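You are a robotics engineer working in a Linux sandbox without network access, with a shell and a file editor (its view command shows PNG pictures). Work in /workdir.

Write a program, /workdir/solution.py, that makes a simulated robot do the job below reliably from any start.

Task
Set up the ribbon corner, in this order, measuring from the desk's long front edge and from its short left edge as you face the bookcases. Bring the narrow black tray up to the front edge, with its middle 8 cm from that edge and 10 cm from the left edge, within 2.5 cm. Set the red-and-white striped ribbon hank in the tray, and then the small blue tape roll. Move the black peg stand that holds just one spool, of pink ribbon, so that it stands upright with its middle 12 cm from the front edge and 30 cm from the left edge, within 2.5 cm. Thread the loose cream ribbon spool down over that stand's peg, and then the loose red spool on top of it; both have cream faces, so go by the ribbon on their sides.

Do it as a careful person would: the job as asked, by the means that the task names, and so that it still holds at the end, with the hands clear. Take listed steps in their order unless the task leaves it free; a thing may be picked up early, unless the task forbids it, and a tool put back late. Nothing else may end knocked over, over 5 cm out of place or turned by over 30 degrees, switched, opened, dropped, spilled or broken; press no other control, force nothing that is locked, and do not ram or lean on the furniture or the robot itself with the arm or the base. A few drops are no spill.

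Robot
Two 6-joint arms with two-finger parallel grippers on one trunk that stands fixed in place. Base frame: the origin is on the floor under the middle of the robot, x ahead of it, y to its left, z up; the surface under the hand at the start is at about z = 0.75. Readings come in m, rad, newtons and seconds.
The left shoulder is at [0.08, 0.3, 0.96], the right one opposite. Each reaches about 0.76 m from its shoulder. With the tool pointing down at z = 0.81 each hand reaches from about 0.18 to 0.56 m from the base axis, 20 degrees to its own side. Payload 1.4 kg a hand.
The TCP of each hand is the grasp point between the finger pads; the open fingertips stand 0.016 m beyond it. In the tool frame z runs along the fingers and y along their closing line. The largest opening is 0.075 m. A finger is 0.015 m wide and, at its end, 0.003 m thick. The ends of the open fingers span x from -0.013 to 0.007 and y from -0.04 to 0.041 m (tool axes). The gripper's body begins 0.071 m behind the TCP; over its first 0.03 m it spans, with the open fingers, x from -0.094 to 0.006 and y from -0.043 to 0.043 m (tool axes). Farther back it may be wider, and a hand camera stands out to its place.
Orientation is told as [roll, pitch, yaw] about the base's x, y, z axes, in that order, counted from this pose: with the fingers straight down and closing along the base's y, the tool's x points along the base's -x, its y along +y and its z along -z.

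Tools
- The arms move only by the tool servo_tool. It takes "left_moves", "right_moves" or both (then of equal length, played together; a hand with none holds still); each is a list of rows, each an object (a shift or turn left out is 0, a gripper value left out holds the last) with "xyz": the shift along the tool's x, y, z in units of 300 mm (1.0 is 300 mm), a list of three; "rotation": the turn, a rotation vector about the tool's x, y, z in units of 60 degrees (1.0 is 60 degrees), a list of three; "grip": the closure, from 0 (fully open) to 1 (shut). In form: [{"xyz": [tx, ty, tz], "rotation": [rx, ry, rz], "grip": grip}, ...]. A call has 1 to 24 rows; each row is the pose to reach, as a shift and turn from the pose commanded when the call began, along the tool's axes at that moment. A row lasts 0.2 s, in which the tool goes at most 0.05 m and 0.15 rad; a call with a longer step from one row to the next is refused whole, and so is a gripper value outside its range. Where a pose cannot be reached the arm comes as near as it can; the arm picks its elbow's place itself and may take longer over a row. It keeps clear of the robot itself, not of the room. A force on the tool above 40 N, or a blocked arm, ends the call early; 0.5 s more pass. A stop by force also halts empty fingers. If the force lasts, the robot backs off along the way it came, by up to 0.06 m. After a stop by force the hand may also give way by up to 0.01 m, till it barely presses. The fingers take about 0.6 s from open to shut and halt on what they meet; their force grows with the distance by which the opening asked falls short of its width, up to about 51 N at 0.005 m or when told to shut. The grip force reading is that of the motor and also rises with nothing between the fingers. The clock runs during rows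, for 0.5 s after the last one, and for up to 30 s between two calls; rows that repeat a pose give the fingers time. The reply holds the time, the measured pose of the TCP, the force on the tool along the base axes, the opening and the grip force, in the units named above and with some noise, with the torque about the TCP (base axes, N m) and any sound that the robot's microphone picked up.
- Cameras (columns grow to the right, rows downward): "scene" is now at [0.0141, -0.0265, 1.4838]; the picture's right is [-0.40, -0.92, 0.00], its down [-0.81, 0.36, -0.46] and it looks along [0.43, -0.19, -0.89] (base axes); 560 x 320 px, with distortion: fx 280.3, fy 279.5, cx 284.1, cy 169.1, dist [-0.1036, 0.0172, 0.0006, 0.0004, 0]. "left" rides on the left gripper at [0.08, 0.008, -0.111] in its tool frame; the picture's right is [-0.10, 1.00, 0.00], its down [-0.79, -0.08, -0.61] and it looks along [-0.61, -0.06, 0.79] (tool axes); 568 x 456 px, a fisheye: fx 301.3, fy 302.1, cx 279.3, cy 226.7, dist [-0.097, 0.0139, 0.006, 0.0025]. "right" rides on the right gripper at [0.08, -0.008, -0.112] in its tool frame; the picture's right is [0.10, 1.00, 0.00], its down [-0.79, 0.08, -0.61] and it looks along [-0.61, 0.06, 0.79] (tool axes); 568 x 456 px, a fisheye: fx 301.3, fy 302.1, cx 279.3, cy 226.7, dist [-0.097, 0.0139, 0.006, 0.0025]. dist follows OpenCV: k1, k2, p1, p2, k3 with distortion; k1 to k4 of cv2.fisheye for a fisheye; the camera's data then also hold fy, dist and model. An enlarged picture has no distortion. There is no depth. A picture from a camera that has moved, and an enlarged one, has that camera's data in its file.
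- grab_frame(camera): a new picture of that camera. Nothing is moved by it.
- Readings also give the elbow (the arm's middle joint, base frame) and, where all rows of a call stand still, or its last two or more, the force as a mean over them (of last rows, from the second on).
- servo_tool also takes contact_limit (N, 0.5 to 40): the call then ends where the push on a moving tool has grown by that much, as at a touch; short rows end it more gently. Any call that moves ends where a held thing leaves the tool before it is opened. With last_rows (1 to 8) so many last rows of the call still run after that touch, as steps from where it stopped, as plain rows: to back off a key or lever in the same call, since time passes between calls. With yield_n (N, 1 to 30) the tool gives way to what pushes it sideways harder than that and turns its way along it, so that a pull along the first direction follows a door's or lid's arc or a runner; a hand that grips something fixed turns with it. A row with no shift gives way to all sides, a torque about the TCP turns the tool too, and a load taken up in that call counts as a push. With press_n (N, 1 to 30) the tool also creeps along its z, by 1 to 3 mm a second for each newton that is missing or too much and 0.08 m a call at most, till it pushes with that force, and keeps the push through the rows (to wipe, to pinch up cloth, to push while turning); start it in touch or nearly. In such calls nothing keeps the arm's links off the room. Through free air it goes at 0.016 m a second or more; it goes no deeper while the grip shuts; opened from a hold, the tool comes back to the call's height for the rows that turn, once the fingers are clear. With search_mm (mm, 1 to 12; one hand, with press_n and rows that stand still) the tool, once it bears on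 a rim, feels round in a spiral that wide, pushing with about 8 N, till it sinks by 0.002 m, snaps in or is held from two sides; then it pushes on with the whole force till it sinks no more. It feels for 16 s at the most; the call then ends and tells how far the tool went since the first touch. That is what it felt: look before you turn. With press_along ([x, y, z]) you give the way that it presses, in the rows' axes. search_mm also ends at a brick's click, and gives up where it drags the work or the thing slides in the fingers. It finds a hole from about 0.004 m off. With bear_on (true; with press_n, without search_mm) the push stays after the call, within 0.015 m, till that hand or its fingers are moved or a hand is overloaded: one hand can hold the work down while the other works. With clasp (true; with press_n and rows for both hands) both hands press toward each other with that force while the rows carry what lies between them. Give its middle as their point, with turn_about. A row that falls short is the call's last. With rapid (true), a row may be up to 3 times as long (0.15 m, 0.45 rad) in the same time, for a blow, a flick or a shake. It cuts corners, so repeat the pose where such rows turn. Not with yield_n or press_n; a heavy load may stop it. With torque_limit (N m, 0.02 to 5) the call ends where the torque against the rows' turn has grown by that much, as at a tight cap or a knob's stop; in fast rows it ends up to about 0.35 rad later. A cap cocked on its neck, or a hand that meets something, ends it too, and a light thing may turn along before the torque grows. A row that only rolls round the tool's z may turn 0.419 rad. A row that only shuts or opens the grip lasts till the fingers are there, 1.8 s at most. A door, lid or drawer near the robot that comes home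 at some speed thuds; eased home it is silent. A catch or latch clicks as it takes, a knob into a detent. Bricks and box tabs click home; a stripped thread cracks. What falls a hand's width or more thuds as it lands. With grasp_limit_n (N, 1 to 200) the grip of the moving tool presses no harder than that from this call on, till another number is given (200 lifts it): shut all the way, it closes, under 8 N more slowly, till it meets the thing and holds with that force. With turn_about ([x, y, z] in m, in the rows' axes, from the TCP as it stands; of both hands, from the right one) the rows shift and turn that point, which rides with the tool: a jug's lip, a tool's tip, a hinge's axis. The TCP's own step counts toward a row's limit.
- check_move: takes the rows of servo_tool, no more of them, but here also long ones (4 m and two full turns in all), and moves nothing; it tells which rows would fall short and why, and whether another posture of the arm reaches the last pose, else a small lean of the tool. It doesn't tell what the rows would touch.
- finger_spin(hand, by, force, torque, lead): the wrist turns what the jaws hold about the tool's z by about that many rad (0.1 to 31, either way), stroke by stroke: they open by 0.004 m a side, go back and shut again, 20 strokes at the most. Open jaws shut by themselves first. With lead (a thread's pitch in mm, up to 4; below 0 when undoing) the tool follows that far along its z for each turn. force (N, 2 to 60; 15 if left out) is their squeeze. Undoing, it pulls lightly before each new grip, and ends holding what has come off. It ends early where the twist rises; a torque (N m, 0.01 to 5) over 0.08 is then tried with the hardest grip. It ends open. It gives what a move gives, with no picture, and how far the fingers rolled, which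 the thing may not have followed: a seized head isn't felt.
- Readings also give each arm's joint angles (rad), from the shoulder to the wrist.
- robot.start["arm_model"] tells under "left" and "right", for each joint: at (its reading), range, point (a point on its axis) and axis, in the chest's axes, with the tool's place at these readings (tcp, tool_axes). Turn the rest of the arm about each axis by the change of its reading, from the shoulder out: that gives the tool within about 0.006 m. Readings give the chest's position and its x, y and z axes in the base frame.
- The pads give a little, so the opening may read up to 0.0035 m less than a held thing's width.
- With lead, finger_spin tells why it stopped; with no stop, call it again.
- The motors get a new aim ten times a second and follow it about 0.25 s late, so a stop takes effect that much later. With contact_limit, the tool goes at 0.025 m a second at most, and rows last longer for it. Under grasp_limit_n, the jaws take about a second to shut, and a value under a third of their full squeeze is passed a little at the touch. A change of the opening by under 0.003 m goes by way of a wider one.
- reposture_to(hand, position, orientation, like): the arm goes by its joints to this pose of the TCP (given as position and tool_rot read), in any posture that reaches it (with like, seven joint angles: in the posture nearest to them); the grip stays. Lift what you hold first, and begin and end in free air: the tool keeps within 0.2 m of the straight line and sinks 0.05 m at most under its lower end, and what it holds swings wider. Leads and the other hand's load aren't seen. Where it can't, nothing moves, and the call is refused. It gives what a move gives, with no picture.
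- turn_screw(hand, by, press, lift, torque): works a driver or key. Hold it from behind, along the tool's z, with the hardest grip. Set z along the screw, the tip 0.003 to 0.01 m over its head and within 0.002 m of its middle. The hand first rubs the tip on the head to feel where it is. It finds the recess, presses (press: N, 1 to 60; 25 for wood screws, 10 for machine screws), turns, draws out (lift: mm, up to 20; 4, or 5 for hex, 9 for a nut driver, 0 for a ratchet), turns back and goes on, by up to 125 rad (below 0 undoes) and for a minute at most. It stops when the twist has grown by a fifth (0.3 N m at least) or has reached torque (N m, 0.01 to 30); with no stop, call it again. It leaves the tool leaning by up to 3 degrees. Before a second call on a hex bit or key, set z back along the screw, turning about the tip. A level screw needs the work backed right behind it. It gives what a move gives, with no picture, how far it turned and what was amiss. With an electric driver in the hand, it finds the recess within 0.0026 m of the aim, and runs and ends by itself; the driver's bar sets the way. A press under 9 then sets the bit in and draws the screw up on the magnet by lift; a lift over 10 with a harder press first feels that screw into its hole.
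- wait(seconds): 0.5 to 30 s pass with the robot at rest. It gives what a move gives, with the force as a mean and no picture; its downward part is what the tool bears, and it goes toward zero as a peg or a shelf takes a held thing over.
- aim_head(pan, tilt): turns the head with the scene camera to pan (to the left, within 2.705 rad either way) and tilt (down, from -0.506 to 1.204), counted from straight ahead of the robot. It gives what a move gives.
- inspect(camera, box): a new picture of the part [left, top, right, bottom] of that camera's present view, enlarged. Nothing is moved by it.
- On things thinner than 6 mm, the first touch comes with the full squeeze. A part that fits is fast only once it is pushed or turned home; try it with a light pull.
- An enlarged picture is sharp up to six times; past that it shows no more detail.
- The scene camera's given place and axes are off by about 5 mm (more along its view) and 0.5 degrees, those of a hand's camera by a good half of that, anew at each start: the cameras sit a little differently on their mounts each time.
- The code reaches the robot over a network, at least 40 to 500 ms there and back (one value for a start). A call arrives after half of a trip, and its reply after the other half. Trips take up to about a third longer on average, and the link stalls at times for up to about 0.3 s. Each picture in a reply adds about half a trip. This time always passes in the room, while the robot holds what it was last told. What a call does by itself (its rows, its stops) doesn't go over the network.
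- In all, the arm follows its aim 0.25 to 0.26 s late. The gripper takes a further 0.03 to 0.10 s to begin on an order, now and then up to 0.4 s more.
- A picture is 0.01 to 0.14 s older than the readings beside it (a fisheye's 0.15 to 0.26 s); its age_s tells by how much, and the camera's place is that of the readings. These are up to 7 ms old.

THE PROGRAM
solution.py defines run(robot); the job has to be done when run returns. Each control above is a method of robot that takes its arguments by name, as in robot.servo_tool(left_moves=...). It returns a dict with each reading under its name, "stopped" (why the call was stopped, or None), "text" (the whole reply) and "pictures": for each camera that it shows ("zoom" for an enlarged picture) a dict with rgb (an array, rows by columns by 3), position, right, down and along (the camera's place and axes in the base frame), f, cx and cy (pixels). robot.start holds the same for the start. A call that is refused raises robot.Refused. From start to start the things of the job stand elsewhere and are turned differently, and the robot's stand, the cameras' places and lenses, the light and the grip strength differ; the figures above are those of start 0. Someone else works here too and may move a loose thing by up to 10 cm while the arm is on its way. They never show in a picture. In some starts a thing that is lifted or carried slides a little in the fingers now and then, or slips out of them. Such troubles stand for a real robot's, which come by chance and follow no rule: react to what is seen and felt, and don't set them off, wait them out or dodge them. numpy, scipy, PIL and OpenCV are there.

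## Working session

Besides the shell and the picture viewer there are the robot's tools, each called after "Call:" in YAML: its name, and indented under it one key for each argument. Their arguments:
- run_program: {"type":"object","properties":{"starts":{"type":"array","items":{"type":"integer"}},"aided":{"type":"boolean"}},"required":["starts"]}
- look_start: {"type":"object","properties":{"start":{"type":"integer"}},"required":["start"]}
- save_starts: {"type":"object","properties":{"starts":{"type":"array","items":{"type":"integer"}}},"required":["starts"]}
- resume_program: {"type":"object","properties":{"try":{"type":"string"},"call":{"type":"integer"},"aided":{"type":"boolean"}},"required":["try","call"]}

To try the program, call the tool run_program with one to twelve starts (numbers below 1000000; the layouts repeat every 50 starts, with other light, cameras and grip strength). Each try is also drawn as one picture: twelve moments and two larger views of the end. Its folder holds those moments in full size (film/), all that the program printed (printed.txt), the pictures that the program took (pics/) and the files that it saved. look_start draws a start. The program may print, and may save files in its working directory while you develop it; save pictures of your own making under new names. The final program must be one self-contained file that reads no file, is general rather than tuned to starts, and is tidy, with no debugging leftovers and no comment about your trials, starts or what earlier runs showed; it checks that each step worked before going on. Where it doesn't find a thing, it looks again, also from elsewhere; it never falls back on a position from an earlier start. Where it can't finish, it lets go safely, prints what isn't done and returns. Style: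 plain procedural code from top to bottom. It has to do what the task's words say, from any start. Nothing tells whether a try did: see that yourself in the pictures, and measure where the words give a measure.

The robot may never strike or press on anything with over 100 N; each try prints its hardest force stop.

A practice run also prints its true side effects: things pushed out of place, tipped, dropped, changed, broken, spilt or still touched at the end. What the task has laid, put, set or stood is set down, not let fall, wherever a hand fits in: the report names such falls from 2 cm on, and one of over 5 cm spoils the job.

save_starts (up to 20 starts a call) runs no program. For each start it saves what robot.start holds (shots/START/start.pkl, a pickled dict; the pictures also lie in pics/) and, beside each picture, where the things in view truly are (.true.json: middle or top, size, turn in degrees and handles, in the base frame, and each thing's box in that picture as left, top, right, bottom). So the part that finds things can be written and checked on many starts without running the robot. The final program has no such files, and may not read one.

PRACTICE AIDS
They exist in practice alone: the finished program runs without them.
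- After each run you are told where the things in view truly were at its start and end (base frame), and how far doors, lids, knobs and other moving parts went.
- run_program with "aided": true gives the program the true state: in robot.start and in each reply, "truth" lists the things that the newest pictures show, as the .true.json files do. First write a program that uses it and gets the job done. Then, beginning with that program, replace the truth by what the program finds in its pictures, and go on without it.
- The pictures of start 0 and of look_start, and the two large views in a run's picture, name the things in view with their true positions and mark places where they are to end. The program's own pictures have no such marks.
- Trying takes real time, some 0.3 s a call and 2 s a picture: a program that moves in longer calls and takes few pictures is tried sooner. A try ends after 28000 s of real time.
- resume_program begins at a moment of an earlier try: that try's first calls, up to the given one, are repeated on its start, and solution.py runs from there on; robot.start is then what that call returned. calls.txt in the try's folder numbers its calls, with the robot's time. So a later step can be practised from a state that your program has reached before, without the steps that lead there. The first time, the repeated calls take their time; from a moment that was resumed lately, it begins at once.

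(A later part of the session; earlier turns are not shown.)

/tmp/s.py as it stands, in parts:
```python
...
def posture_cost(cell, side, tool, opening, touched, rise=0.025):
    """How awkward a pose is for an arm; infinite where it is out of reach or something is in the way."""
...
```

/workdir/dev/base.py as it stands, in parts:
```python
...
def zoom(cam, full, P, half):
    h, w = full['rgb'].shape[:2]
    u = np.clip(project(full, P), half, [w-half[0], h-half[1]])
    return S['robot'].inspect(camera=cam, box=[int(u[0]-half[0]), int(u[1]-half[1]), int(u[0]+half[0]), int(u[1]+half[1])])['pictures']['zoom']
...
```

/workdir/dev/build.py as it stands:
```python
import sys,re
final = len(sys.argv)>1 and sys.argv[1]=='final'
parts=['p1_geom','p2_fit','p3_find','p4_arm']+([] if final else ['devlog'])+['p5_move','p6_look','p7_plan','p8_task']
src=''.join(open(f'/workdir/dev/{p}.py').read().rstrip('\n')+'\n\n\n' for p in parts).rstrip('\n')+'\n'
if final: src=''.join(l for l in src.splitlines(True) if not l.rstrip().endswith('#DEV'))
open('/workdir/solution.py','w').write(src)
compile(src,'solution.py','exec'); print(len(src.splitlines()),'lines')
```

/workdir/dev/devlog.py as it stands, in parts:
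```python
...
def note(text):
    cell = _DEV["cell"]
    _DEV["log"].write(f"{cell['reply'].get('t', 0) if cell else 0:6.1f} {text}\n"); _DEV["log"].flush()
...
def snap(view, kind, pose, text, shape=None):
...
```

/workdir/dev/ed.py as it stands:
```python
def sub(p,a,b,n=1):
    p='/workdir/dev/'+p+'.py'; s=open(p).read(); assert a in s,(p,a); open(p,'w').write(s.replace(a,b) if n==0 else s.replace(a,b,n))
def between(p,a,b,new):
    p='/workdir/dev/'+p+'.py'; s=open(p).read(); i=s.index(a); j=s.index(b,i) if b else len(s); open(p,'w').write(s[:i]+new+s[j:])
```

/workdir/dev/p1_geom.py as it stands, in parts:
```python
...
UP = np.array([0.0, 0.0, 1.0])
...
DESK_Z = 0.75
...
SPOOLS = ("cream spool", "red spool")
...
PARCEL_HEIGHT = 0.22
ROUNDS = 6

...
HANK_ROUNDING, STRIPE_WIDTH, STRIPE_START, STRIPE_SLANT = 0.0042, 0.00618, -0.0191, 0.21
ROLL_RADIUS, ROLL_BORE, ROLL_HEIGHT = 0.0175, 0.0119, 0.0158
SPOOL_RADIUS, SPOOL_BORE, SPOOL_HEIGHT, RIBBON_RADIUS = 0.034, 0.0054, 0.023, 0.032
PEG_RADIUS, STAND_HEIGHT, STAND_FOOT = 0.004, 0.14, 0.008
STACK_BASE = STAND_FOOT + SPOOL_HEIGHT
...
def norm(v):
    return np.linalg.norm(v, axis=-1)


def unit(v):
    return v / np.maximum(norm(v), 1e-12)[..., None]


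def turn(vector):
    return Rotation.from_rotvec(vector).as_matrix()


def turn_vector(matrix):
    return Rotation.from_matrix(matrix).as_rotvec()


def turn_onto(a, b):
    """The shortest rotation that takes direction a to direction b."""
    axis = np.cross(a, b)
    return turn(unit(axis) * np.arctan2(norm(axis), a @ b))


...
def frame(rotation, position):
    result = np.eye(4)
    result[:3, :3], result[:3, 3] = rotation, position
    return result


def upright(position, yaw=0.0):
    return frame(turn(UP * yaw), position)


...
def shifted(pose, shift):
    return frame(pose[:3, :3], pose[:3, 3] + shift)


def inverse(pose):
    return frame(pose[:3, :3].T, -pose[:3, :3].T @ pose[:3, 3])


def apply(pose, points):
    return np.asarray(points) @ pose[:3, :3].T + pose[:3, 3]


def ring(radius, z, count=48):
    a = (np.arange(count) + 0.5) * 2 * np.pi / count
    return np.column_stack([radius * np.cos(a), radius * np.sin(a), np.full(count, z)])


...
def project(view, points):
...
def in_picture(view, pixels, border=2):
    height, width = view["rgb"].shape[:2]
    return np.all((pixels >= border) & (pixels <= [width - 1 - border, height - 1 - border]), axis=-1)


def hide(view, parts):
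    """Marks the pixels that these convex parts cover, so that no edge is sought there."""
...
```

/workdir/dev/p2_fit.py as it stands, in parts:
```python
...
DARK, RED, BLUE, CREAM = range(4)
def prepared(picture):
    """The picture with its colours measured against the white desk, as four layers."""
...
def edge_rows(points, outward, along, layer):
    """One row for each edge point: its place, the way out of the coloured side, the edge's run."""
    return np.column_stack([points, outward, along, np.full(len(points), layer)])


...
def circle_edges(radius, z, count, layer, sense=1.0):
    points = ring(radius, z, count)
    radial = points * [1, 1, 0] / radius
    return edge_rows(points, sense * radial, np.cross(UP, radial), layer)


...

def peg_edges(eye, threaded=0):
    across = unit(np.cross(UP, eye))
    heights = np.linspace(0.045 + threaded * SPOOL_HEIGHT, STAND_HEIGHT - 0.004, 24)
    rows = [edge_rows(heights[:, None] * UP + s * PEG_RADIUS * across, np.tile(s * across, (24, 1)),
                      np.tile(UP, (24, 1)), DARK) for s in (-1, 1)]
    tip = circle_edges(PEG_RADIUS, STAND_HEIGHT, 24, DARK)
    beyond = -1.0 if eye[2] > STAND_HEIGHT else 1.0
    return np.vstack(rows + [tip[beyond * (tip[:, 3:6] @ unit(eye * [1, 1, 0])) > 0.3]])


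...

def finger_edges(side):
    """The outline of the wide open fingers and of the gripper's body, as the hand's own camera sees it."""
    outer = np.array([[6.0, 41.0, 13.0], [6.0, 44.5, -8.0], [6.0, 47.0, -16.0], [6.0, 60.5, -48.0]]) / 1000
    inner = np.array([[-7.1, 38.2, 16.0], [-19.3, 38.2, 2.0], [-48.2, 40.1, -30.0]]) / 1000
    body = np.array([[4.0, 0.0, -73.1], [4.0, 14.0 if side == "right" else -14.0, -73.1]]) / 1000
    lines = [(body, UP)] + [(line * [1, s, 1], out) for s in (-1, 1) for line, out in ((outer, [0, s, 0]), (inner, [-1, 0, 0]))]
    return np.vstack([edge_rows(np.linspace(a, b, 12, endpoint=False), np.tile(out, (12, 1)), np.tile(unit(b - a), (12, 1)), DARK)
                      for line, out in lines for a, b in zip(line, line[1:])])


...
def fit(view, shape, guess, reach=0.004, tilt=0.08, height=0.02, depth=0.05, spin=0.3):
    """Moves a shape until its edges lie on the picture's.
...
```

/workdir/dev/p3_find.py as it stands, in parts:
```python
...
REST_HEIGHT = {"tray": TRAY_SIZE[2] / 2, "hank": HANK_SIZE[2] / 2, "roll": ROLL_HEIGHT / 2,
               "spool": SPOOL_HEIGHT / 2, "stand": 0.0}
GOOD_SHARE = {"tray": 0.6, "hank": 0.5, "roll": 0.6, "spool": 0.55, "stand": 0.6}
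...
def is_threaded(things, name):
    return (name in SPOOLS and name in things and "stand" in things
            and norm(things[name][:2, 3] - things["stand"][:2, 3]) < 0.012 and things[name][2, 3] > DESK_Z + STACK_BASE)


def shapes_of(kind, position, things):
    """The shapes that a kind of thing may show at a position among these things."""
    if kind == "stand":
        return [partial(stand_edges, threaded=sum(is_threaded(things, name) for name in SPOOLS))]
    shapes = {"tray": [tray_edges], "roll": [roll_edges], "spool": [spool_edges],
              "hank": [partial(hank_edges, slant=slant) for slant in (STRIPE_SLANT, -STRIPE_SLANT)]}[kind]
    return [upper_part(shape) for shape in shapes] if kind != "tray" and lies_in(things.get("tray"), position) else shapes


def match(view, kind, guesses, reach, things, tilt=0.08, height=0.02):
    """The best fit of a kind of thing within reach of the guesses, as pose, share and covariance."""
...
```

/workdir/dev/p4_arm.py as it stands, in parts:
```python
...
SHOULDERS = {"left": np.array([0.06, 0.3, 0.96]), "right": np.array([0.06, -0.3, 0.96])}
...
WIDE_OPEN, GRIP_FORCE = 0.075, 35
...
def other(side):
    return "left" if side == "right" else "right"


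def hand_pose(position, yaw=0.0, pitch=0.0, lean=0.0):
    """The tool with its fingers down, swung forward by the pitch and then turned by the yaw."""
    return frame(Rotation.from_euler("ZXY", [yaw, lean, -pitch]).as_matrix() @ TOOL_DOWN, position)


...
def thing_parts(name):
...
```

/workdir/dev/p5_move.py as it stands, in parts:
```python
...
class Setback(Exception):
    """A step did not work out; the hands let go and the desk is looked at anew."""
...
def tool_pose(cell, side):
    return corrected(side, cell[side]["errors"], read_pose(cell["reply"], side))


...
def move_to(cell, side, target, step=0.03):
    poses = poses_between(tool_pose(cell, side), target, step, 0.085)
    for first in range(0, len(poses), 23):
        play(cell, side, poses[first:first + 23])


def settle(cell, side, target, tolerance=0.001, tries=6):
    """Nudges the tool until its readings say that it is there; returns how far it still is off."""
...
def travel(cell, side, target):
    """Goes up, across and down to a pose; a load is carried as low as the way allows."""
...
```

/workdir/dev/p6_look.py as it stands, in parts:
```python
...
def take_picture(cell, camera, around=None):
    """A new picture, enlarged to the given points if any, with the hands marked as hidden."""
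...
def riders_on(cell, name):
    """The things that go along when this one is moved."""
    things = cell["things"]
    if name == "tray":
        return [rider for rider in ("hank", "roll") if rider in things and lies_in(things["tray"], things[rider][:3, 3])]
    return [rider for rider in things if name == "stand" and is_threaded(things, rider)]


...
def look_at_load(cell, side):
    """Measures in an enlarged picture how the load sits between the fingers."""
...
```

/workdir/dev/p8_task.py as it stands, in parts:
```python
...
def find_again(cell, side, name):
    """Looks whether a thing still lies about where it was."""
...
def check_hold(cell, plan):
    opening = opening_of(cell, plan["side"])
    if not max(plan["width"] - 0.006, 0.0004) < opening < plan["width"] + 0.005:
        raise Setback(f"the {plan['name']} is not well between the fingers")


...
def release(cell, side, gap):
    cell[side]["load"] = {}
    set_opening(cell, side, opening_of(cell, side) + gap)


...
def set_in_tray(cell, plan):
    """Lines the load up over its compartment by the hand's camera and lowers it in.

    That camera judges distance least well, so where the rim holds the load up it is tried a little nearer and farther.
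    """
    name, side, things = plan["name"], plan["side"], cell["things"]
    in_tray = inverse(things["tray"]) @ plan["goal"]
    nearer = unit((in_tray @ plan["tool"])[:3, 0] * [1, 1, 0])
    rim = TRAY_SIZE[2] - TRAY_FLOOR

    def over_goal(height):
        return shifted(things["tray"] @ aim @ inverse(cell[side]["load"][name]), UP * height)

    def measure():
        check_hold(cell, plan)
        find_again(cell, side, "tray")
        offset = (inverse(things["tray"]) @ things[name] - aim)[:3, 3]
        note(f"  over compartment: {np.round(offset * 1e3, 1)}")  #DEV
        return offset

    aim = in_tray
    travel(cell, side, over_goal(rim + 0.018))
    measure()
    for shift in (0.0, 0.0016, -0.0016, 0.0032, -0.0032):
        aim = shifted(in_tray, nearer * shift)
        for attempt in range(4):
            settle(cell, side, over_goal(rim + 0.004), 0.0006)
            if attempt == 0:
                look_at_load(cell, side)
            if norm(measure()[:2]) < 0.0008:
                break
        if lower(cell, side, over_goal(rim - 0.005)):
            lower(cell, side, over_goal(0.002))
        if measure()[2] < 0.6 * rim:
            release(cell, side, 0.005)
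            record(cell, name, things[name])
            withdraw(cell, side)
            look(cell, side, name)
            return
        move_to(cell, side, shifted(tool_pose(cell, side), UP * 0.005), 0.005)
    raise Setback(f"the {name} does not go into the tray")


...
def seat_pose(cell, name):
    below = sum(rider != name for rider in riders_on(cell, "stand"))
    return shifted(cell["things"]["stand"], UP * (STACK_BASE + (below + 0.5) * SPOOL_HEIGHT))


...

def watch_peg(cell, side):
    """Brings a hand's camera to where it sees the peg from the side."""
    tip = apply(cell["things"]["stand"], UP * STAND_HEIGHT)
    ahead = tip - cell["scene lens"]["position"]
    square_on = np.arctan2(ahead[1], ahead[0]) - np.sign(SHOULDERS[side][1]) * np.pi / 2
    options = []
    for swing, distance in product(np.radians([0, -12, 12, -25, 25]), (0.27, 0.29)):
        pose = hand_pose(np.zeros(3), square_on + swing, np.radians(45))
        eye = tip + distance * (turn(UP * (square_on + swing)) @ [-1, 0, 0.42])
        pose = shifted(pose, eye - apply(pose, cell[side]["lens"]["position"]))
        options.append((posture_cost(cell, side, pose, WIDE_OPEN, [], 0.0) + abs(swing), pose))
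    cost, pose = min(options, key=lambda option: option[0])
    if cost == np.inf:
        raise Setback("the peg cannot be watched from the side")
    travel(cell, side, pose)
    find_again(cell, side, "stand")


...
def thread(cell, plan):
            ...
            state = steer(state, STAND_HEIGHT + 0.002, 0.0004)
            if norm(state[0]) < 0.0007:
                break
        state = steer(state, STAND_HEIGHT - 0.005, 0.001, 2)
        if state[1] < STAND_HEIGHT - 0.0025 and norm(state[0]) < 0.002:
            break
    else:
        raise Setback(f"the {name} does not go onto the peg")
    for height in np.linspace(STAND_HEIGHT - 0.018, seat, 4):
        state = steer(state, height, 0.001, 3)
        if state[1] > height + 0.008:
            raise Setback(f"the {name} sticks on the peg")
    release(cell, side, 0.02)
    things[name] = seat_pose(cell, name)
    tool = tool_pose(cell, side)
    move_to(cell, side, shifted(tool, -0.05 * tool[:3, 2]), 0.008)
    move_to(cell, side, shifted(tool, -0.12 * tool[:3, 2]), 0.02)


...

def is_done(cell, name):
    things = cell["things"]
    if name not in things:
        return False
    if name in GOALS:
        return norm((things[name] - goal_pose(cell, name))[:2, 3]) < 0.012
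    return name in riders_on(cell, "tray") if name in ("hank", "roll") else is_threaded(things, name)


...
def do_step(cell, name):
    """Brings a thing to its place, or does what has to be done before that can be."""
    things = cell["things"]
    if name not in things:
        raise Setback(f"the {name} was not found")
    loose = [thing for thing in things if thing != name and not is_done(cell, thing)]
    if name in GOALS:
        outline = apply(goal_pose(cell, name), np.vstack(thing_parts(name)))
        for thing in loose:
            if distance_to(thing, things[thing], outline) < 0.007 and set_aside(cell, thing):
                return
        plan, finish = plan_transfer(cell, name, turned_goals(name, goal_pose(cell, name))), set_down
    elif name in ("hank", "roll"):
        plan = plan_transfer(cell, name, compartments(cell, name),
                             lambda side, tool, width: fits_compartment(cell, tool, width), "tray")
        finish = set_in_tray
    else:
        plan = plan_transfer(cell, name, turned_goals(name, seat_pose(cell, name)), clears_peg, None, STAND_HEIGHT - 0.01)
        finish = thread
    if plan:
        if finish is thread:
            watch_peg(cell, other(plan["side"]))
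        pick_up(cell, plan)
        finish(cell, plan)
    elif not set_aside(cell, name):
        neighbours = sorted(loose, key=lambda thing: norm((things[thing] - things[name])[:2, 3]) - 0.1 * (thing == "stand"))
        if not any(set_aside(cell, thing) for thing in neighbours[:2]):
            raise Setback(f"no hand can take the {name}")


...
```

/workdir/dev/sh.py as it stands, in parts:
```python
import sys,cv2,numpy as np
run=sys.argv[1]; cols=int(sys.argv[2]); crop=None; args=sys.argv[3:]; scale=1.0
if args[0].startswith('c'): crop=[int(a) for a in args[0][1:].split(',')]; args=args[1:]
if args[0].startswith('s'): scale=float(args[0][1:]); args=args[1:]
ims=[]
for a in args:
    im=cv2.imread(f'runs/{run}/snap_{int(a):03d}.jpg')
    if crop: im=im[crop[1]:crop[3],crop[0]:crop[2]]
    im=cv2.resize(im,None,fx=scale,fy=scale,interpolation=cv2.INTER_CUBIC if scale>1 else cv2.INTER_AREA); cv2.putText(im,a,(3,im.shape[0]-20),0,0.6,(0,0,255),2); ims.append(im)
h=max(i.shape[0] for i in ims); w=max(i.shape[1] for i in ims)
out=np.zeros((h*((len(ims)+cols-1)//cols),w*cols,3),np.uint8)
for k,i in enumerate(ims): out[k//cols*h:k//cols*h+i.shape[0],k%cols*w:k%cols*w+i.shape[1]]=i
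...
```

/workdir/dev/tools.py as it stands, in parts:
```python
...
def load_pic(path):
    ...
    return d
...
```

```bash
cd /workdir; cat > dev/t24.py <<'E'
src=open('dev/t22.py').read().split("if __name__")[0]; exec(src)
import glob
truth={'roll':[0.48,-0.032],'spool':[0.507,-0.239],'spool2':[0.401,-0.202],'tray':[0.437,0.101]}
for f in sorted(glob.glob('runs/01[5678]_start0/pics/*zoom.png'))+sorted(glob.glob('runs/00[45]_start0/pics/*zoom.png')):
    v=load_pic(f)
    if v['position'][2]<1.3: continue
    v=prepared(v); out=[]
    for name,xy in truth.items():
        kind=name.rstrip('2'); g=upright([*xy,DESK_Z+REST_HEIGHT[kind]])
        if not in_picture(v,project(v,g[:3,3]),10): continue
        p,share,cov=match(v,kind,[g],0.02,{},0.005,0.002)
        if share<0.7: continue
        d0=norm(p[:3,3]-v['position'])
        p2,share,cov=fit(v,shapes_of(kind,p[:3,3],{})[0],p,0.002,0.005,1.0,1.0)
        out.append(f"{name} scale {d0/norm(p2[:3,3]-v['position']):.4f} ({share:.2f})")
    if out: print(f[5:],round(v['f']),out)
E
python3 dev/t24.py | head -40
```

```text
015_start0/pics/008_zoom.png 573 ['roll scale 1.0230 (0.90)', 'spool scale 0.9968 (0.93)', 'spool2 scale 1.0011 (1.00)', 'tray scale 0.9988 (1.00)']
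015_start0/pics/009_zoom.png 523 ['roll scale 1.0174 (0.89)', 'spool scale 0.9950 (0.97)', 'spool2 scale 1.0001 (0.98)', 'tray scale 0.9983 (1.00)']
016_start0/pics/008_zoom.png 573 ['roll scale 1.0189 (0.90)', 'spool scale 0.9965 (0.97)', 'spool2 scale 1.0008 (1.00)', 'tray scale 0.9986 (1.00)']
016_start0/pics/009_zoom.png 523 ['roll scale 1.0160 (0.87)', 'spool scale 0.9966 (0.96)', 'spool2 scale 1.0001 (1.00)', 'tray scale 0.9983 (1.00)']
016_start0/pics/041_zoom.png 523 ['roll scale 1.0157 (0.87)', 'spool scale 0.9964 (0.96)', 'spool2 scale 1.0002 (1.00)']
016_start0/pics/081_zoom.png 523 ['roll scale 1.0166 (0.87)', 'spool scale 0.9957 (0.97)', 'spool2 scale 0.9999 (1.00)']
016_start0/pics/195_zoom.png 523 ['roll scale 1.0162 (0.89)', 'spool scale 0.9956 (0.97)', 'spool2 scale 0.9997 (1.00)']
016_start0/pics/233_zoom.png 523 ['roll scale 1.0201 (0.89)', 'spool scale 0.9960 (0.97)', 'spool2 scale 1.0001 (1.00)']
016_start0/pics/364_zoom.png 523 ['roll scale 1.0173 (0.87)', 'spool scale 0.9964 (0.97)', 'spool2 scale 0.9999 (1.00)']
016_start0/pics/390_zoom.png 523 ['roll scale 1.0179 (0.87)', 'spool scale 0.9960 (0.97)', 'spool2 scale 1.0002 (1.00)']
016_start0/pics/464_zoom.png 523 ['roll scale 1.0134 (0.83)', 'spool scale 0.9963 (0.95)', 'spool2 scale 0.9998 (1.00)']
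017_start0/pics/008_zoom.png 577 ['roll scale 1.0229 (0.91)', 'spool scale 0.9958 (0.97)', 'spool2 scale 1.0007 (1.00)', 'tray scale 0.9980 (1.00)']
017_start0/pics/009_zoom.png 527 ['roll scale 1.0206 (0.84)', 'spool scale 0.9955 (0.95)', 'spool2 scale 1.0009 (1.00)', 'tray scale 0.9978 (1.00)']
017_start0/pics/048_zoom.png 527 ['roll scale 1.0202 (0.85)', 'spool scale 0.9946 (0.94)', 'spool2 scale 1.0007 (1.00)']
017_start0/pics/121_zoom.png 527 ['roll scale 1.0194 (0.83)', 'spool scale 0.9948 (0.94)', 'spool2 scale 1.0008 (1.00)']
017_start0/pics/189_zoom.png 527 ['roll scale 1.0208 (0.85)', 'spool scale 0.9950 (0.95)', 'spool2 scale 1.0012 (1.00)']
017_start0/pics/246_zoom.png 527 ['roll scale 1.0202 (0.84)', 'spool scale 0.9945 (0.95)', 'spool2 scale 1.0010 (1.00)']
017_start0/pics/307_zoom.png 527 ['roll scale 1.0198 (0.85)', 'spool scale 0.9955 (0.94)', 'spool2 scale 1.0007 (1.00)']
017_start0/pics/335_zoom.png 527 ['roll scale 1.0201 (0.84)', 'spool scale 0.9944 (0.95)', 'spool2 scale 1.0010 (1.00)']
018_start0/pics/058_zoom.png 577 ['roll scale 1.0241 (0.87)', 'spool scale 0.9953 (0.97)', 'spool2 scale 1.0006 (1.00)']
018_start0/pics/059_zoom.png 527 ['roll scale 1.0186 (0.86)', 'spool scale 0.9952 (0.94)', 'spool2 scale 1.0008 (1.00)']
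018_start0/pics/102_zoom.png 527 ['roll scale 1.0206 (0.85)', 'spool scale 0.9946 (0.94)', 'spool2 scale 1.0007 (1.00)']
018_start0/pics/214_zoom.png 527 ['roll scale 1.0209 (0.90)', 'spool scale 0.9947 (0.95)', 'spool2 scale 1.0011 (1.00)']
018_start0/pics/319_zoom.png 527 ['spool scale 0.9943 (0.95)', 'spool2 scale 1.0010 (1.00)']
018_start0/pics/354_zoom.png 527 ['spool scale 0.9950 (0.95)', 'spool2 scale 1.0008 (1.00)']
018_start0/pics/381_zoom.png 1168 ['spool2 scale 1.0001 (1.00)']
018_start0/pics/388_zoom.png 1183 ['spool2 scale 1.0003 (1.00)']
018_start0/pics/396_zoom.png 1198 ['spool2 scale 1.0005 (0.98)']
018_start0/pics/400_zoom.png 1183 ['spool2 scale 1.0003 (1.00)']
018_start0/pics/403_zoom.png 1183 ['spool2 scale 1.0002 (1.00)']
018_start0/pics/406_zoom.png 1168 ['spool2 scale 1.0001 (1.00)']
018_start0/pics/409_zoom.png 1168 ['spool2 scale 1.0001 (0.99)']
018_start0/pics/424_zoom.png 527 ['spool scale 0.9965 (0.97)', 'spool2 scale 1.0008 (1.00)']
018_start0/pics/462_zoom.png 1168 ['spool2 scale 1.0001 (1.00)']
018_start0/pics/465_zoom.png 1183 ['spool2 scale 1.0002 (1.00)']
018_start0/pics/472_zoom.png 1198 ['spool2 scale 1.0005 (0.98)']
018_start0/pics/479_zoom.png 1198 ['spool2 scale 1.0005 (0.99)']
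018_start0/pics/483_zoom.png 1198 ['spool2 scale 1.0005 (0.98)']
018_start0/pics/486_zoom.png 1198 ['spool2 scale 1.0006 (0.99)']
018_start0/pics/490_zoom.png 1168 ['spool2 scale 1.0001 (1.00)']
```

```bash
cd /workdir; cat > /tmp/e2.py <<'E'
exec(open('dev/ed.py').read())
sub('p1_geom','ROLL_RADIUS, ROLL_BORE, ROLL_HEIGHT = 0.0175, 0.0119, 0.0158','ROLL_RADIUS, ROLL_BORE, ROLL_HEIGHT = 0.018, 0.01224, 0.01625')
sub('p1_geom','ROUNDS = 6','ROUNDS = 10')
sub('p8_task','''    That camera judges distance least well, so where the rim holds the load up it is tried a little nearer and farther.
''','''    That camera judges distance least well: where the rim holds the load up, its height corrects the distance.
''')
sub('p8_task','''    nearer = unit((in_tray @ plan["tool"])[:3, 0] * [1, 1, 0])
''','''    to_camera = apply(in_tray @ plan["tool"], cell[side]["lens"]["position"]) - in_tray[:3, 3]
''')
sub('p8_task','''    for shift in (0.0, 0.0016, -0.0016, 0.0032, -0.0032):
        aim = shifted(in_tray, nearer * shift)
''','''    for shift in (0.0, 0.0, 0.0016, -0.0016, 0.0032, -0.0032):
        aim = shifted(in_tray, unit(to_camera * [1, 1, 0]) * shift)
''')
sub('p8_task','''        if measure()[2] < 0.6 * rim:
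''','''        height = measure()[2]
        if height < 0.6 * rim:
''')
sub('p8_task','''        move_to(cell, side, shifted(tool_pose(cell, side), UP * 0.005), 0.005)
''','''        in_tray = shifted(in_tray, to_camera / to_camera[2] * np.clip(height - rim, -0.002, 0.004))
        move_to(cell, side, shifted(tool_pose(cell, side), UP * 0.005), 0.005)
''')
between('p8_task','''    for height in np.linspace(STAND_HEIGHT - 0.018, seat, 4):''','''    release(cell, side, 0.02)''','''    on_peg = shifted(tool_pose(cell, side), -state[0])
    for drop in np.linspace(0, state[1] - seat - 0.001, 6)[1:]:
        if settle(cell, side, shifted(on_peg, -UP * drop), 0.002, 2)[2] < -0.006:
            raise Setback(f"the {name} sticks on the peg")
''')
E
python3 /tmp/e2.py && python3 dev/build.py && grep -n "42[5-9]\.\|43[0-2]\." runs/018_start0/calls.txt; python3 dev/sh.py 018_start0 4 $(grep "snap" runs/018_start0/dev_log.txt | awk '$1>470 && $1<494 {print $3}' | uniq | head -12)
```

```text
1585 lines
309:309 425.4 s servo_tool
310:310 426.7 s servo_tool
311:311 430.2 s servo_tool
312:312 431.6 s servo_tool
313:313 431.9 s inspect
```

View /workdir/view/a.png

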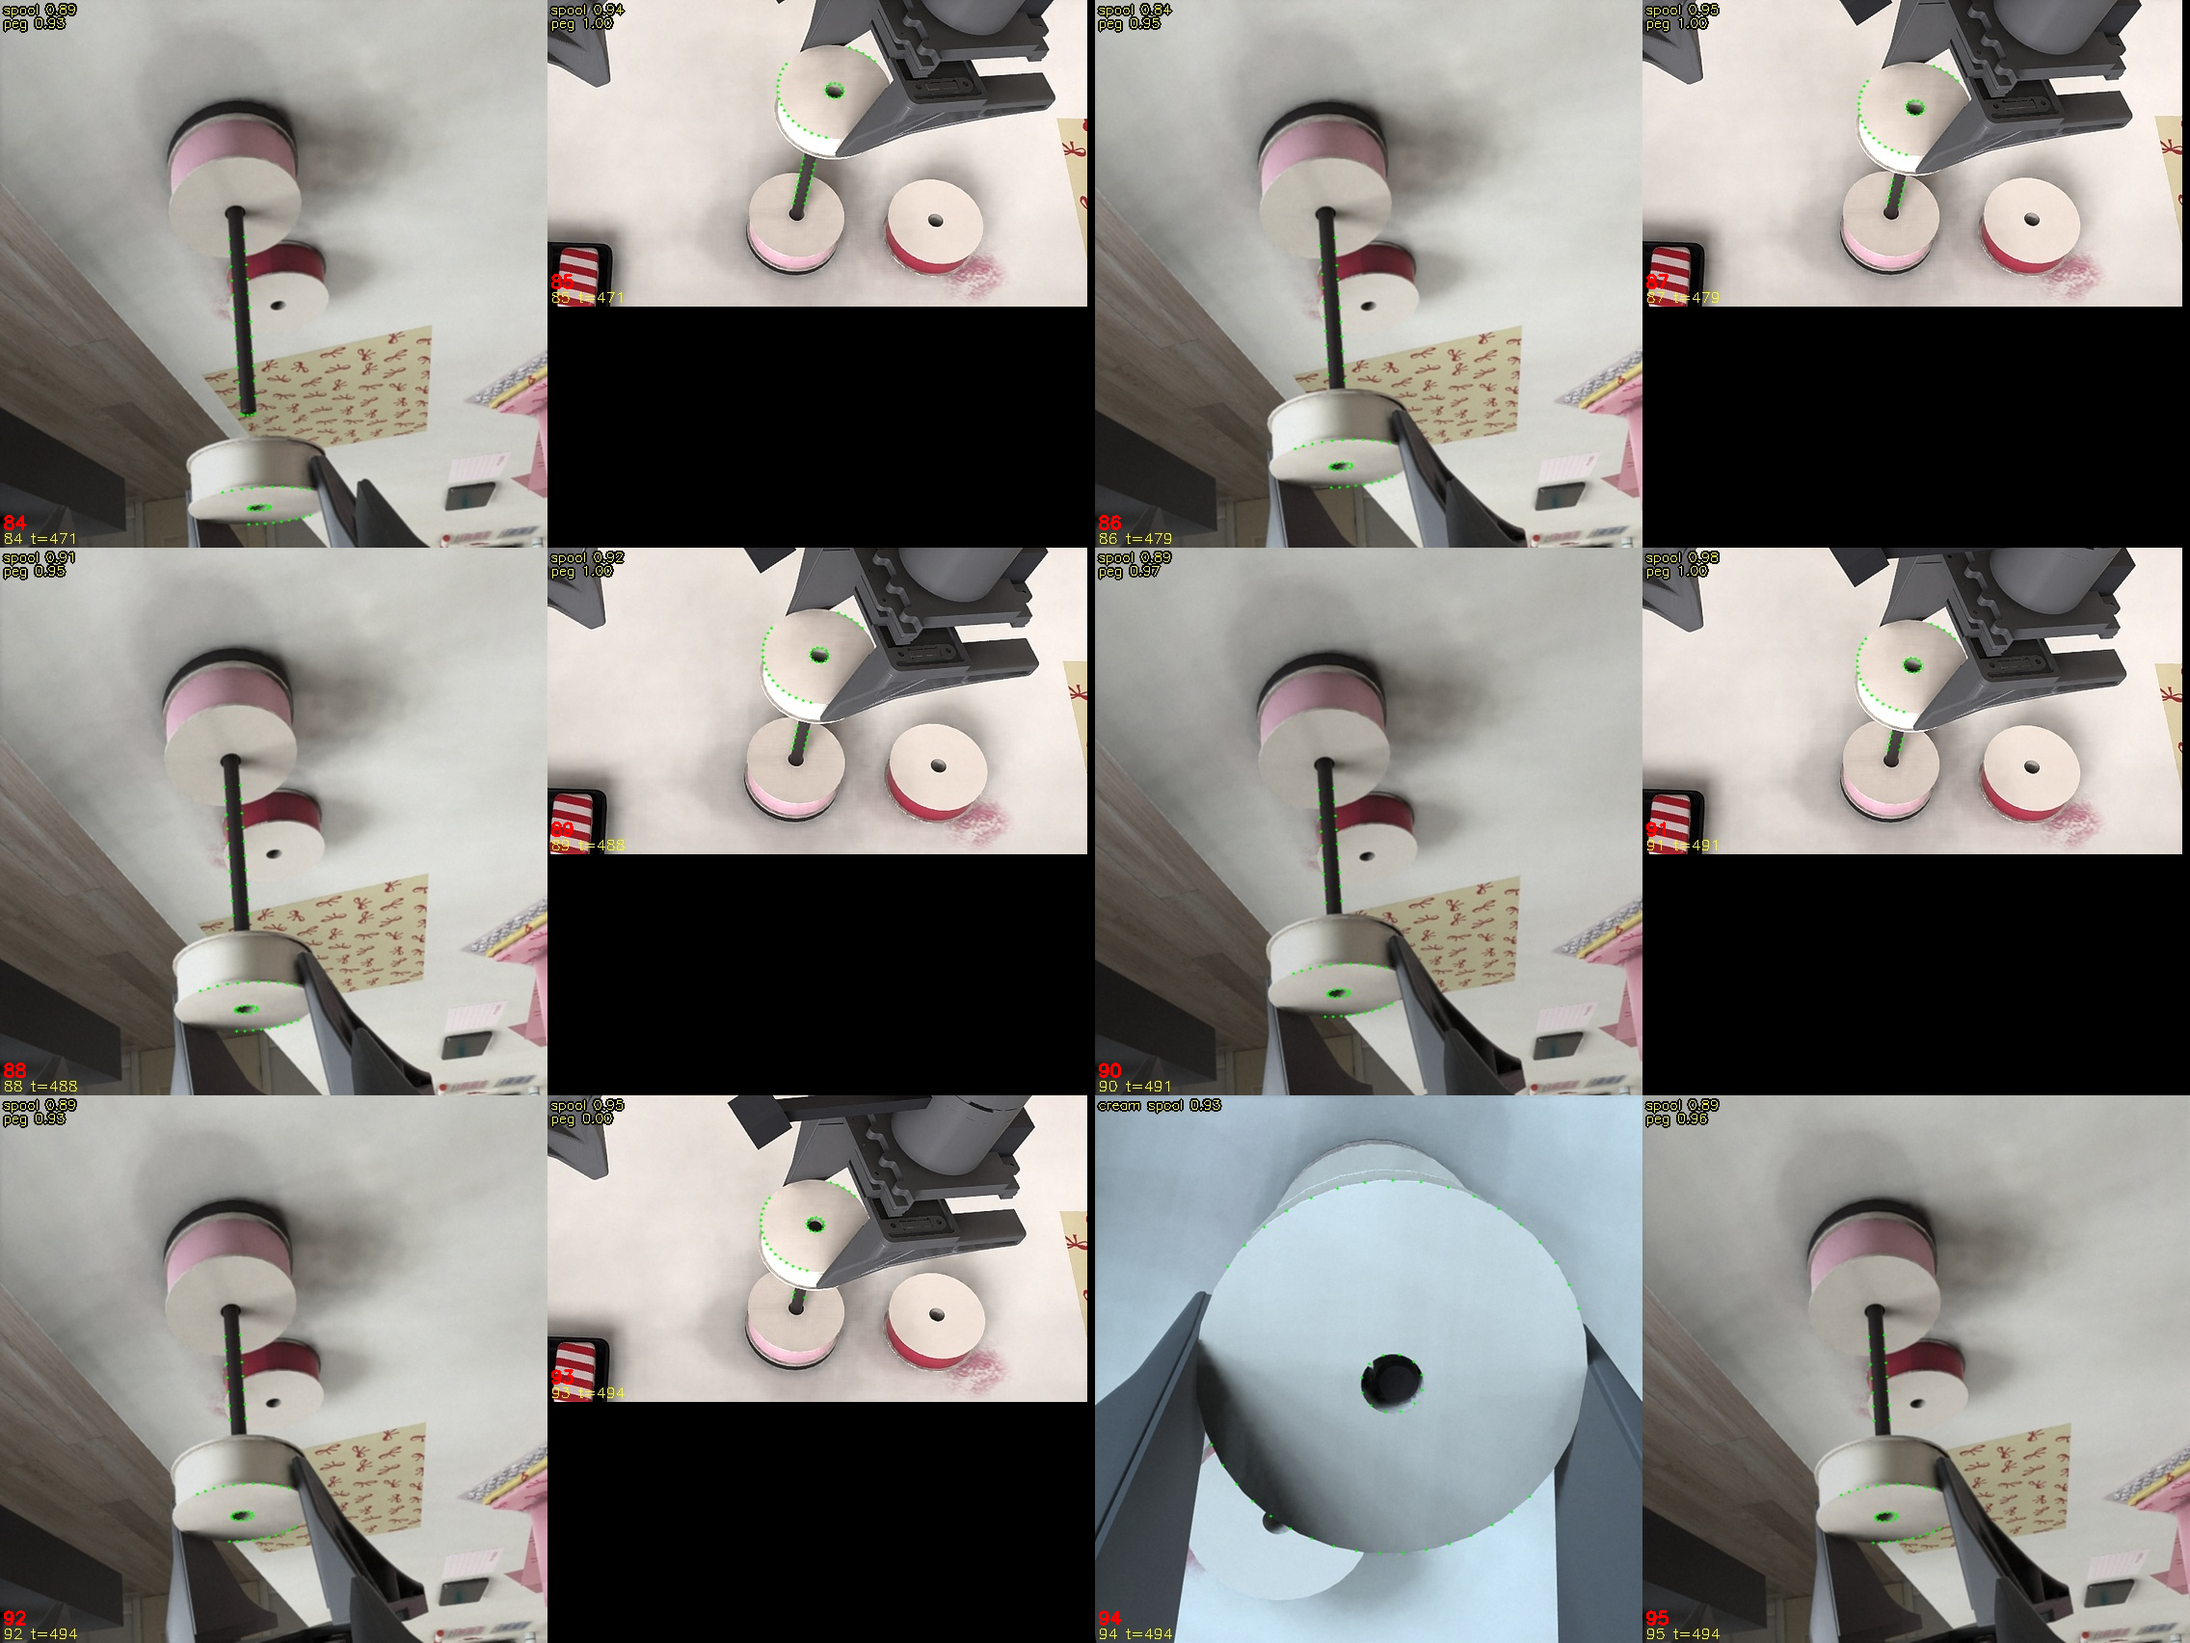

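```bash
cd /workdir; cat > /tmp/e3.py <<'E'
exec(open('dev/ed.py').read())
between('p2_fit','def peg_edges(eye, threaded=0):','def finger_edges','''def bare_stand_edges(eye, threaded=0):
    """The foot's near edge, and the peg above the pink spool and those threaded on top of it."""
    across = unit(np.cross(UP, eye))
    heights = np.linspace(0.045 + threaded * SPOOL_HEIGHT, STAND_HEIGHT - 0.004, 24)
    rows = [edge_rows(heights[:, None] * UP + s * PEG_RADIUS * across, np.tile(s * across, (24, 1)),
                      np.tile(UP, (24, 1)), DARK) for s in (-1, 1)]
    tip, foot = circle_edges(PEG_RADIUS, STAND_HEIGHT, 24, DARK), circle_edges(SPOOL_RADIUS, 0.0, 72, DARK)
    beyond = -1.0 if eye[2] > STAND_HEIGHT else 1.0
    return np.vstack(rows + [tip[beyond * (tip[:, 3:6] @ unit(eye * [1, 1, 0])) > 0.3],
                             foot[np.sum(foot[:, 3:6] * unit(eye - foot[:, :3]), 1) > 0.2]])


def stand_edges(eye):
    return np.vstack([bare_stand_edges(eye), circle_edges(SPOOL_RADIUS, STACK_BASE, 72, CREAM)])


''')
sub('p3_find','''        return [partial(stand_edges, threaded=sum(is_threaded(things, name) for name in SPOOLS))]
''','''        threaded = sum(is_threaded(things, name) for name in SPOOLS)
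        return [partial(bare_stand_edges, threaded=threaded) if threaded else stand_edges]
''')
between('p8_task','def watch_peg(cell, side):','def is_done','''def peg_picture(cell, camera, stand):
    return take_picture(cell, camera, apply(stand, np.vstack([ring(0.045, 0.0), ring(0.045, STAND_HEIGHT + 0.055)])))


def watch_peg(cell, side):
    """Brings a hand's camera to the peg's side. Returns how it and the head's camera each see the stand."""
    things = cell["things"]
    tip = apply(things["stand"], UP * STAND_HEIGHT)
    ahead = tip - cell["scene lens"]["position"]
    square_on = np.arctan2(ahead[1], ahead[0]) - np.sign(SHOULDERS[side][1]) * np.pi / 2
    options = []
    for swing, distance in product(np.radians([0, -12, 12, -25, 25]), (0.27, 0.29)):
        pose = hand_pose(np.zeros(3), square_on + swing, np.radians(45))
        eye = tip + distance * (turn(UP * (square_on + swing)) @ [-1, 0, 0.42])
        pose = shifted(pose, eye - apply(pose, cell[side]["lens"]["position"]))
        options.append((posture_cost(cell, side, pose, WIDE_OPEN, [], 0.0) + abs(swing), pose))
    cost, pose = min(options, key=lambda option: option[0])
    if cost == np.inf:
        raise Setback("the peg cannot be watched from the side")
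    travel(cell, side, pose)
    find_again(cell, side, "stand")
    shape, watches = partial(bare_stand_edges, threaded=len(riders_on(cell, "stand"))), []
    for camera in (side, "scene"):
        view = peg_picture(cell, camera, things["stand"])
        stand = match(view, "stand", [things["stand"]], 0.02, things, tilt=0.03, height=0.01)[0]
        stand, share, _ = fit(view, shape, stand, 0.002, 0.02, 0.005, spin=0.001)
        snap(view, "stand", stand, f"peg {share:.2f}", shape)  #DEV
        if share < GOOD_SHARE["stand"]:
            raise Setback("the peg is not in clear sight")
        watches.append({"camera": camera, "shape": shape, "stand": stand, "bias": stand @ inverse(things["stand"]), "reach": 0.02})
    return watches


def sight_spool(cell, name, watch):
    """Fits the held spool and the stand in one camera's picture.

    Returns the direction across that view, how far the hole is off the peg that way, the height of the
    spool's underside and the turn that levels it; or None.
    """
    view = peg_picture(cell, watch["camera"], watch["stand"])
    spool, spool_share, _ = match(view, "spool", [watch["bias"] @ cell["things"][name]], watch["reach"], {})
    snap(view, "spool", spool, f"spool {spool_share:.2f}")  #DEV
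    hide(view, [apply(spool, part) for part in thing_parts(name)])
    stand, stand_share, _ = fit(view, watch["shape"], watch["stand"], 0.004, 0.002, 0.0002, spin=0.001)
    snap(view, "stand", stand, f"peg {stand_share:.2f}", watch["shape"])  #DEV
    if spool_share < GOOD_SHARE["spool"] or stand_share < 0.5:
        watch["reach"] = 0.02
        return None
    watch.update(stand=frame(watch["stand"][:3, :3], stand[:3, 3]), bias=spool @ inverse(cell["things"][name]), reach=0.006)
    mouth = apply(spool, -UP * SPOOL_HEIGHT / 2)
    across = unit(np.cross(stand[:3, 2], mouth - view["position"]))
    on_stand = apply(inverse(stand), mouth)
    note(f"   {watch['camera']}: across {1e3 * across @ (mouth - stand[:3, 3]):.2f} on stand {np.round(on_stand * 1e3, 1)} tilt {np.round(np.degrees(turn_vector(turn_onto(spool[:3, 2], stand[:3, 2]))), 1)} stand {np.round(stand[:3, 3], 4)}")  #DEV
    return across[:2], across @ (mouth - stand[:3, 3]), on_stand[2], turn_vector(turn_onto(spool[:3, 2], stand[:3, 2]))


def measure_spool(cell, plan, watches):
    """How far the spool's hole is off the peg's axis, how high its underside is, and the turn that levels it."""
    for _ in range(3):
        check_hold(cell, plan)
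        sights = [sight_spool(cell, plan["name"], watch) for watch in watches]
        if all(sight is not None for sight in sights):
            directions, gaps, heights, turns = zip(*sights)
            offset = np.append(np.linalg.solve(directions, gaps), 0.0)
            note(f"  spool offset {np.round(offset * 1e3, 2)} height {heights[0]:.4f} force {cell['reply'][plan['side'] + '_wrist_force']}")  #DEV
            return offset, heights[0], turns[0]
        look_at_load(cell, plan["side"])
    raise Setback("the spool and the peg are not both in sight")


def thread(cell, plan, watches):
    """Lines the held spool up with the peg as two cameras see them, and lowers it to its seat."""
    name, side, things = plan["name"], plan["side"], cell["things"]
    seat = seat_pose(cell, name)[2, 3] - SPOOL_HEIGHT / 2 - DESK_Z

    def steer(state, height, tolerance, tries=6):
        offset, now, levelling = state
        mouth = apply(things[name], -UP * SPOOL_HEIGHT / 2)
        rotation = turn(levelling * (norm(levelling) > 0.03))
        change = frame(rotation, mouth - rotation @ mouth - offset + UP * (height - now))
        settle(cell, side, change @ tool_pose(cell, side), tolerance, tries)
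        return measure_spool(cell, plan, watches)

    travel(cell, side, shifted(plan["goal"], UP * (STAND_HEIGHT - seat + 0.022)) @ inverse(cell[side]["load"][name]))
    state = measure_spool(cell, plan, watches)
    for _ in range(5):
        state = steer(state, STAND_HEIGHT + 0.007, 0.001)
        for _ in range(5):
            state = steer(state, STAND_HEIGHT + 0.003, 0.0005, 4)
            if norm(state[0]) < 0.0007:
                break
        state = steer(state, STAND_HEIGHT - 0.006, 0.002, 1)
        if state[1] < STAND_HEIGHT - 0.003 and norm(state[0]) < 0.0025:
            break
    else:
        raise Setback(f"the {name} does not go onto the peg")
    on_peg = shifted(tool_pose(cell, side), -state[0])
    for drop in np.linspace(0, state[1] - seat - 0.001, 6)[1:]:
        if settle(cell, side, shifted(on_peg, -UP * drop), 0.002, 2)[2] < -0.006:
            raise Setback(f"the {name} sticks on the peg")
    release(cell, side, 0.02)
    things[name] = seat_pose(cell, name)
    tool = tool_pose(cell, side)
    move_to(cell, side, shifted(tool, -0.05 * tool[:3, 2]), 0.008)
    move_to(cell, side, shifted(tool, -0.12 * tool[:3, 2]), 0.02)


# ---------------------------------------------------------------- the job

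''')
sub('p8_task','''        finish = thread
    if plan:
        if finish is thread:
            watch_peg(cell, other(plan["side"]))
''','''        finish = plan and partial(thread, watches=watch_peg(cell, other(plan["side"])))
    if plan:
''')
E
python3 /tmp/e3.py && python3 dev/build.py
```

```text
1591 lines
```

Call:
resume_program:
  try: "018_start0"
  call: 312

```text
start 0: the program ran to its end; ended at 872 s after 329 calls; force stops 0; side effects: none; picture: runs/019_start0/film.png
truly, at the start (base frame, m): ribbon tray middle [0.437, 0.101, 0.758], turned 0.0 degrees; white packing desk middle [0.755, -0.95, 0.375], turned -90.0 degrees; striped ribbon hank middle [0.577, 0.169, 0.757], turned 132.0 degrees; ribbon tray top [0.437, 0.101, 0.754], turned 0.0 degrees; washi tape roll middle [0.48, -0.032, 0.758], turned 129.0 degrees; tall ribbon stand middle [0.563, -0.115, 0.82], turned -112.0 degrees; ribbon spool middle [0.507, -0.239, 0.762], turned -133.0 degrees; ribbon spool middle [0.401, -0.202, 0.762], turned 84.0 degrees; sheet of tissue paper middle [0.405, -0.44, 0.75], its own corners [[0.305, -0.315, 0.75], [0.305, -0.565, 0.75], [0.505, -0.565, 0.75], [0.505, -0.315, 0.75]], 100% lying open; ribbon spool middle [0.563, -0.115, 0.77], turned -112.0 degrees; flat yellow parcel middle [0.703, -0.478, 0.757], turned -32.0 degrees; flat pink parcel middle [0.708, -0.484, 0.764], turned -31.0 degrees; bubble wrap sheet middle [0.699, -0.495, 0.752], turned -90.0 degrees; small filled mailer middle [0.748, -0.477, 0.833], turned -90.0 degrees; crumpled filled mailer middle [0.826, -0.288, 0.85], turned -90.0 degrees
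truly, at the end (base frame, m): ribbon tray middle [0.357, 0.098, 0.758], turned -1.0 degrees; white packing desk middle [0.755, -0.95, 0.375], turned -90.0 degrees; striped ribbon hank middle [0.356, 0.054, 0.761], turned 179.0 degrees; ribbon tray top [0.357, 0.098, 0.754], turned -1.0 degrees; washi tape roll middle [0.357, 0.099, 0.762], turned 130.0 degrees; tall ribbon stand middle [0.403, -0.101, 0.82], turned -138.0 degrees; ribbon spool middle [0.404, -0.1, 0.793], turned -165.0 degrees; ribbon spool middle [0.404, -0.101, 0.816], turned 87.0 degrees; sheet of tissue paper middle [0.405, -0.44, 0.75], its own corners [[0.305, -0.315, 0.75], [0.305, -0.565, 0.75], [0.505, -0.565, 0.75], [0.505, -0.315, 0.75]], 100% lying open; ribbon spool middle [0.403, -0.1, 0.77], turned -143.0 degrees; flat yellow parcel middle [0.703, -0.478, 0.757], turned -32.0 degrees; flat pink parcel middle [0.708, -0.484, 0.764], turned -31.0 degrees; bubble wrap sheet middle [0.699, -0.495, 0.752], turned -90.0 degrees; small filled mailer middle [0.748, -0.477, 0.833], turned -90.0 degrees
Trying again: the spool and the peg are not both in sight
The ribbon corner is set up.
```

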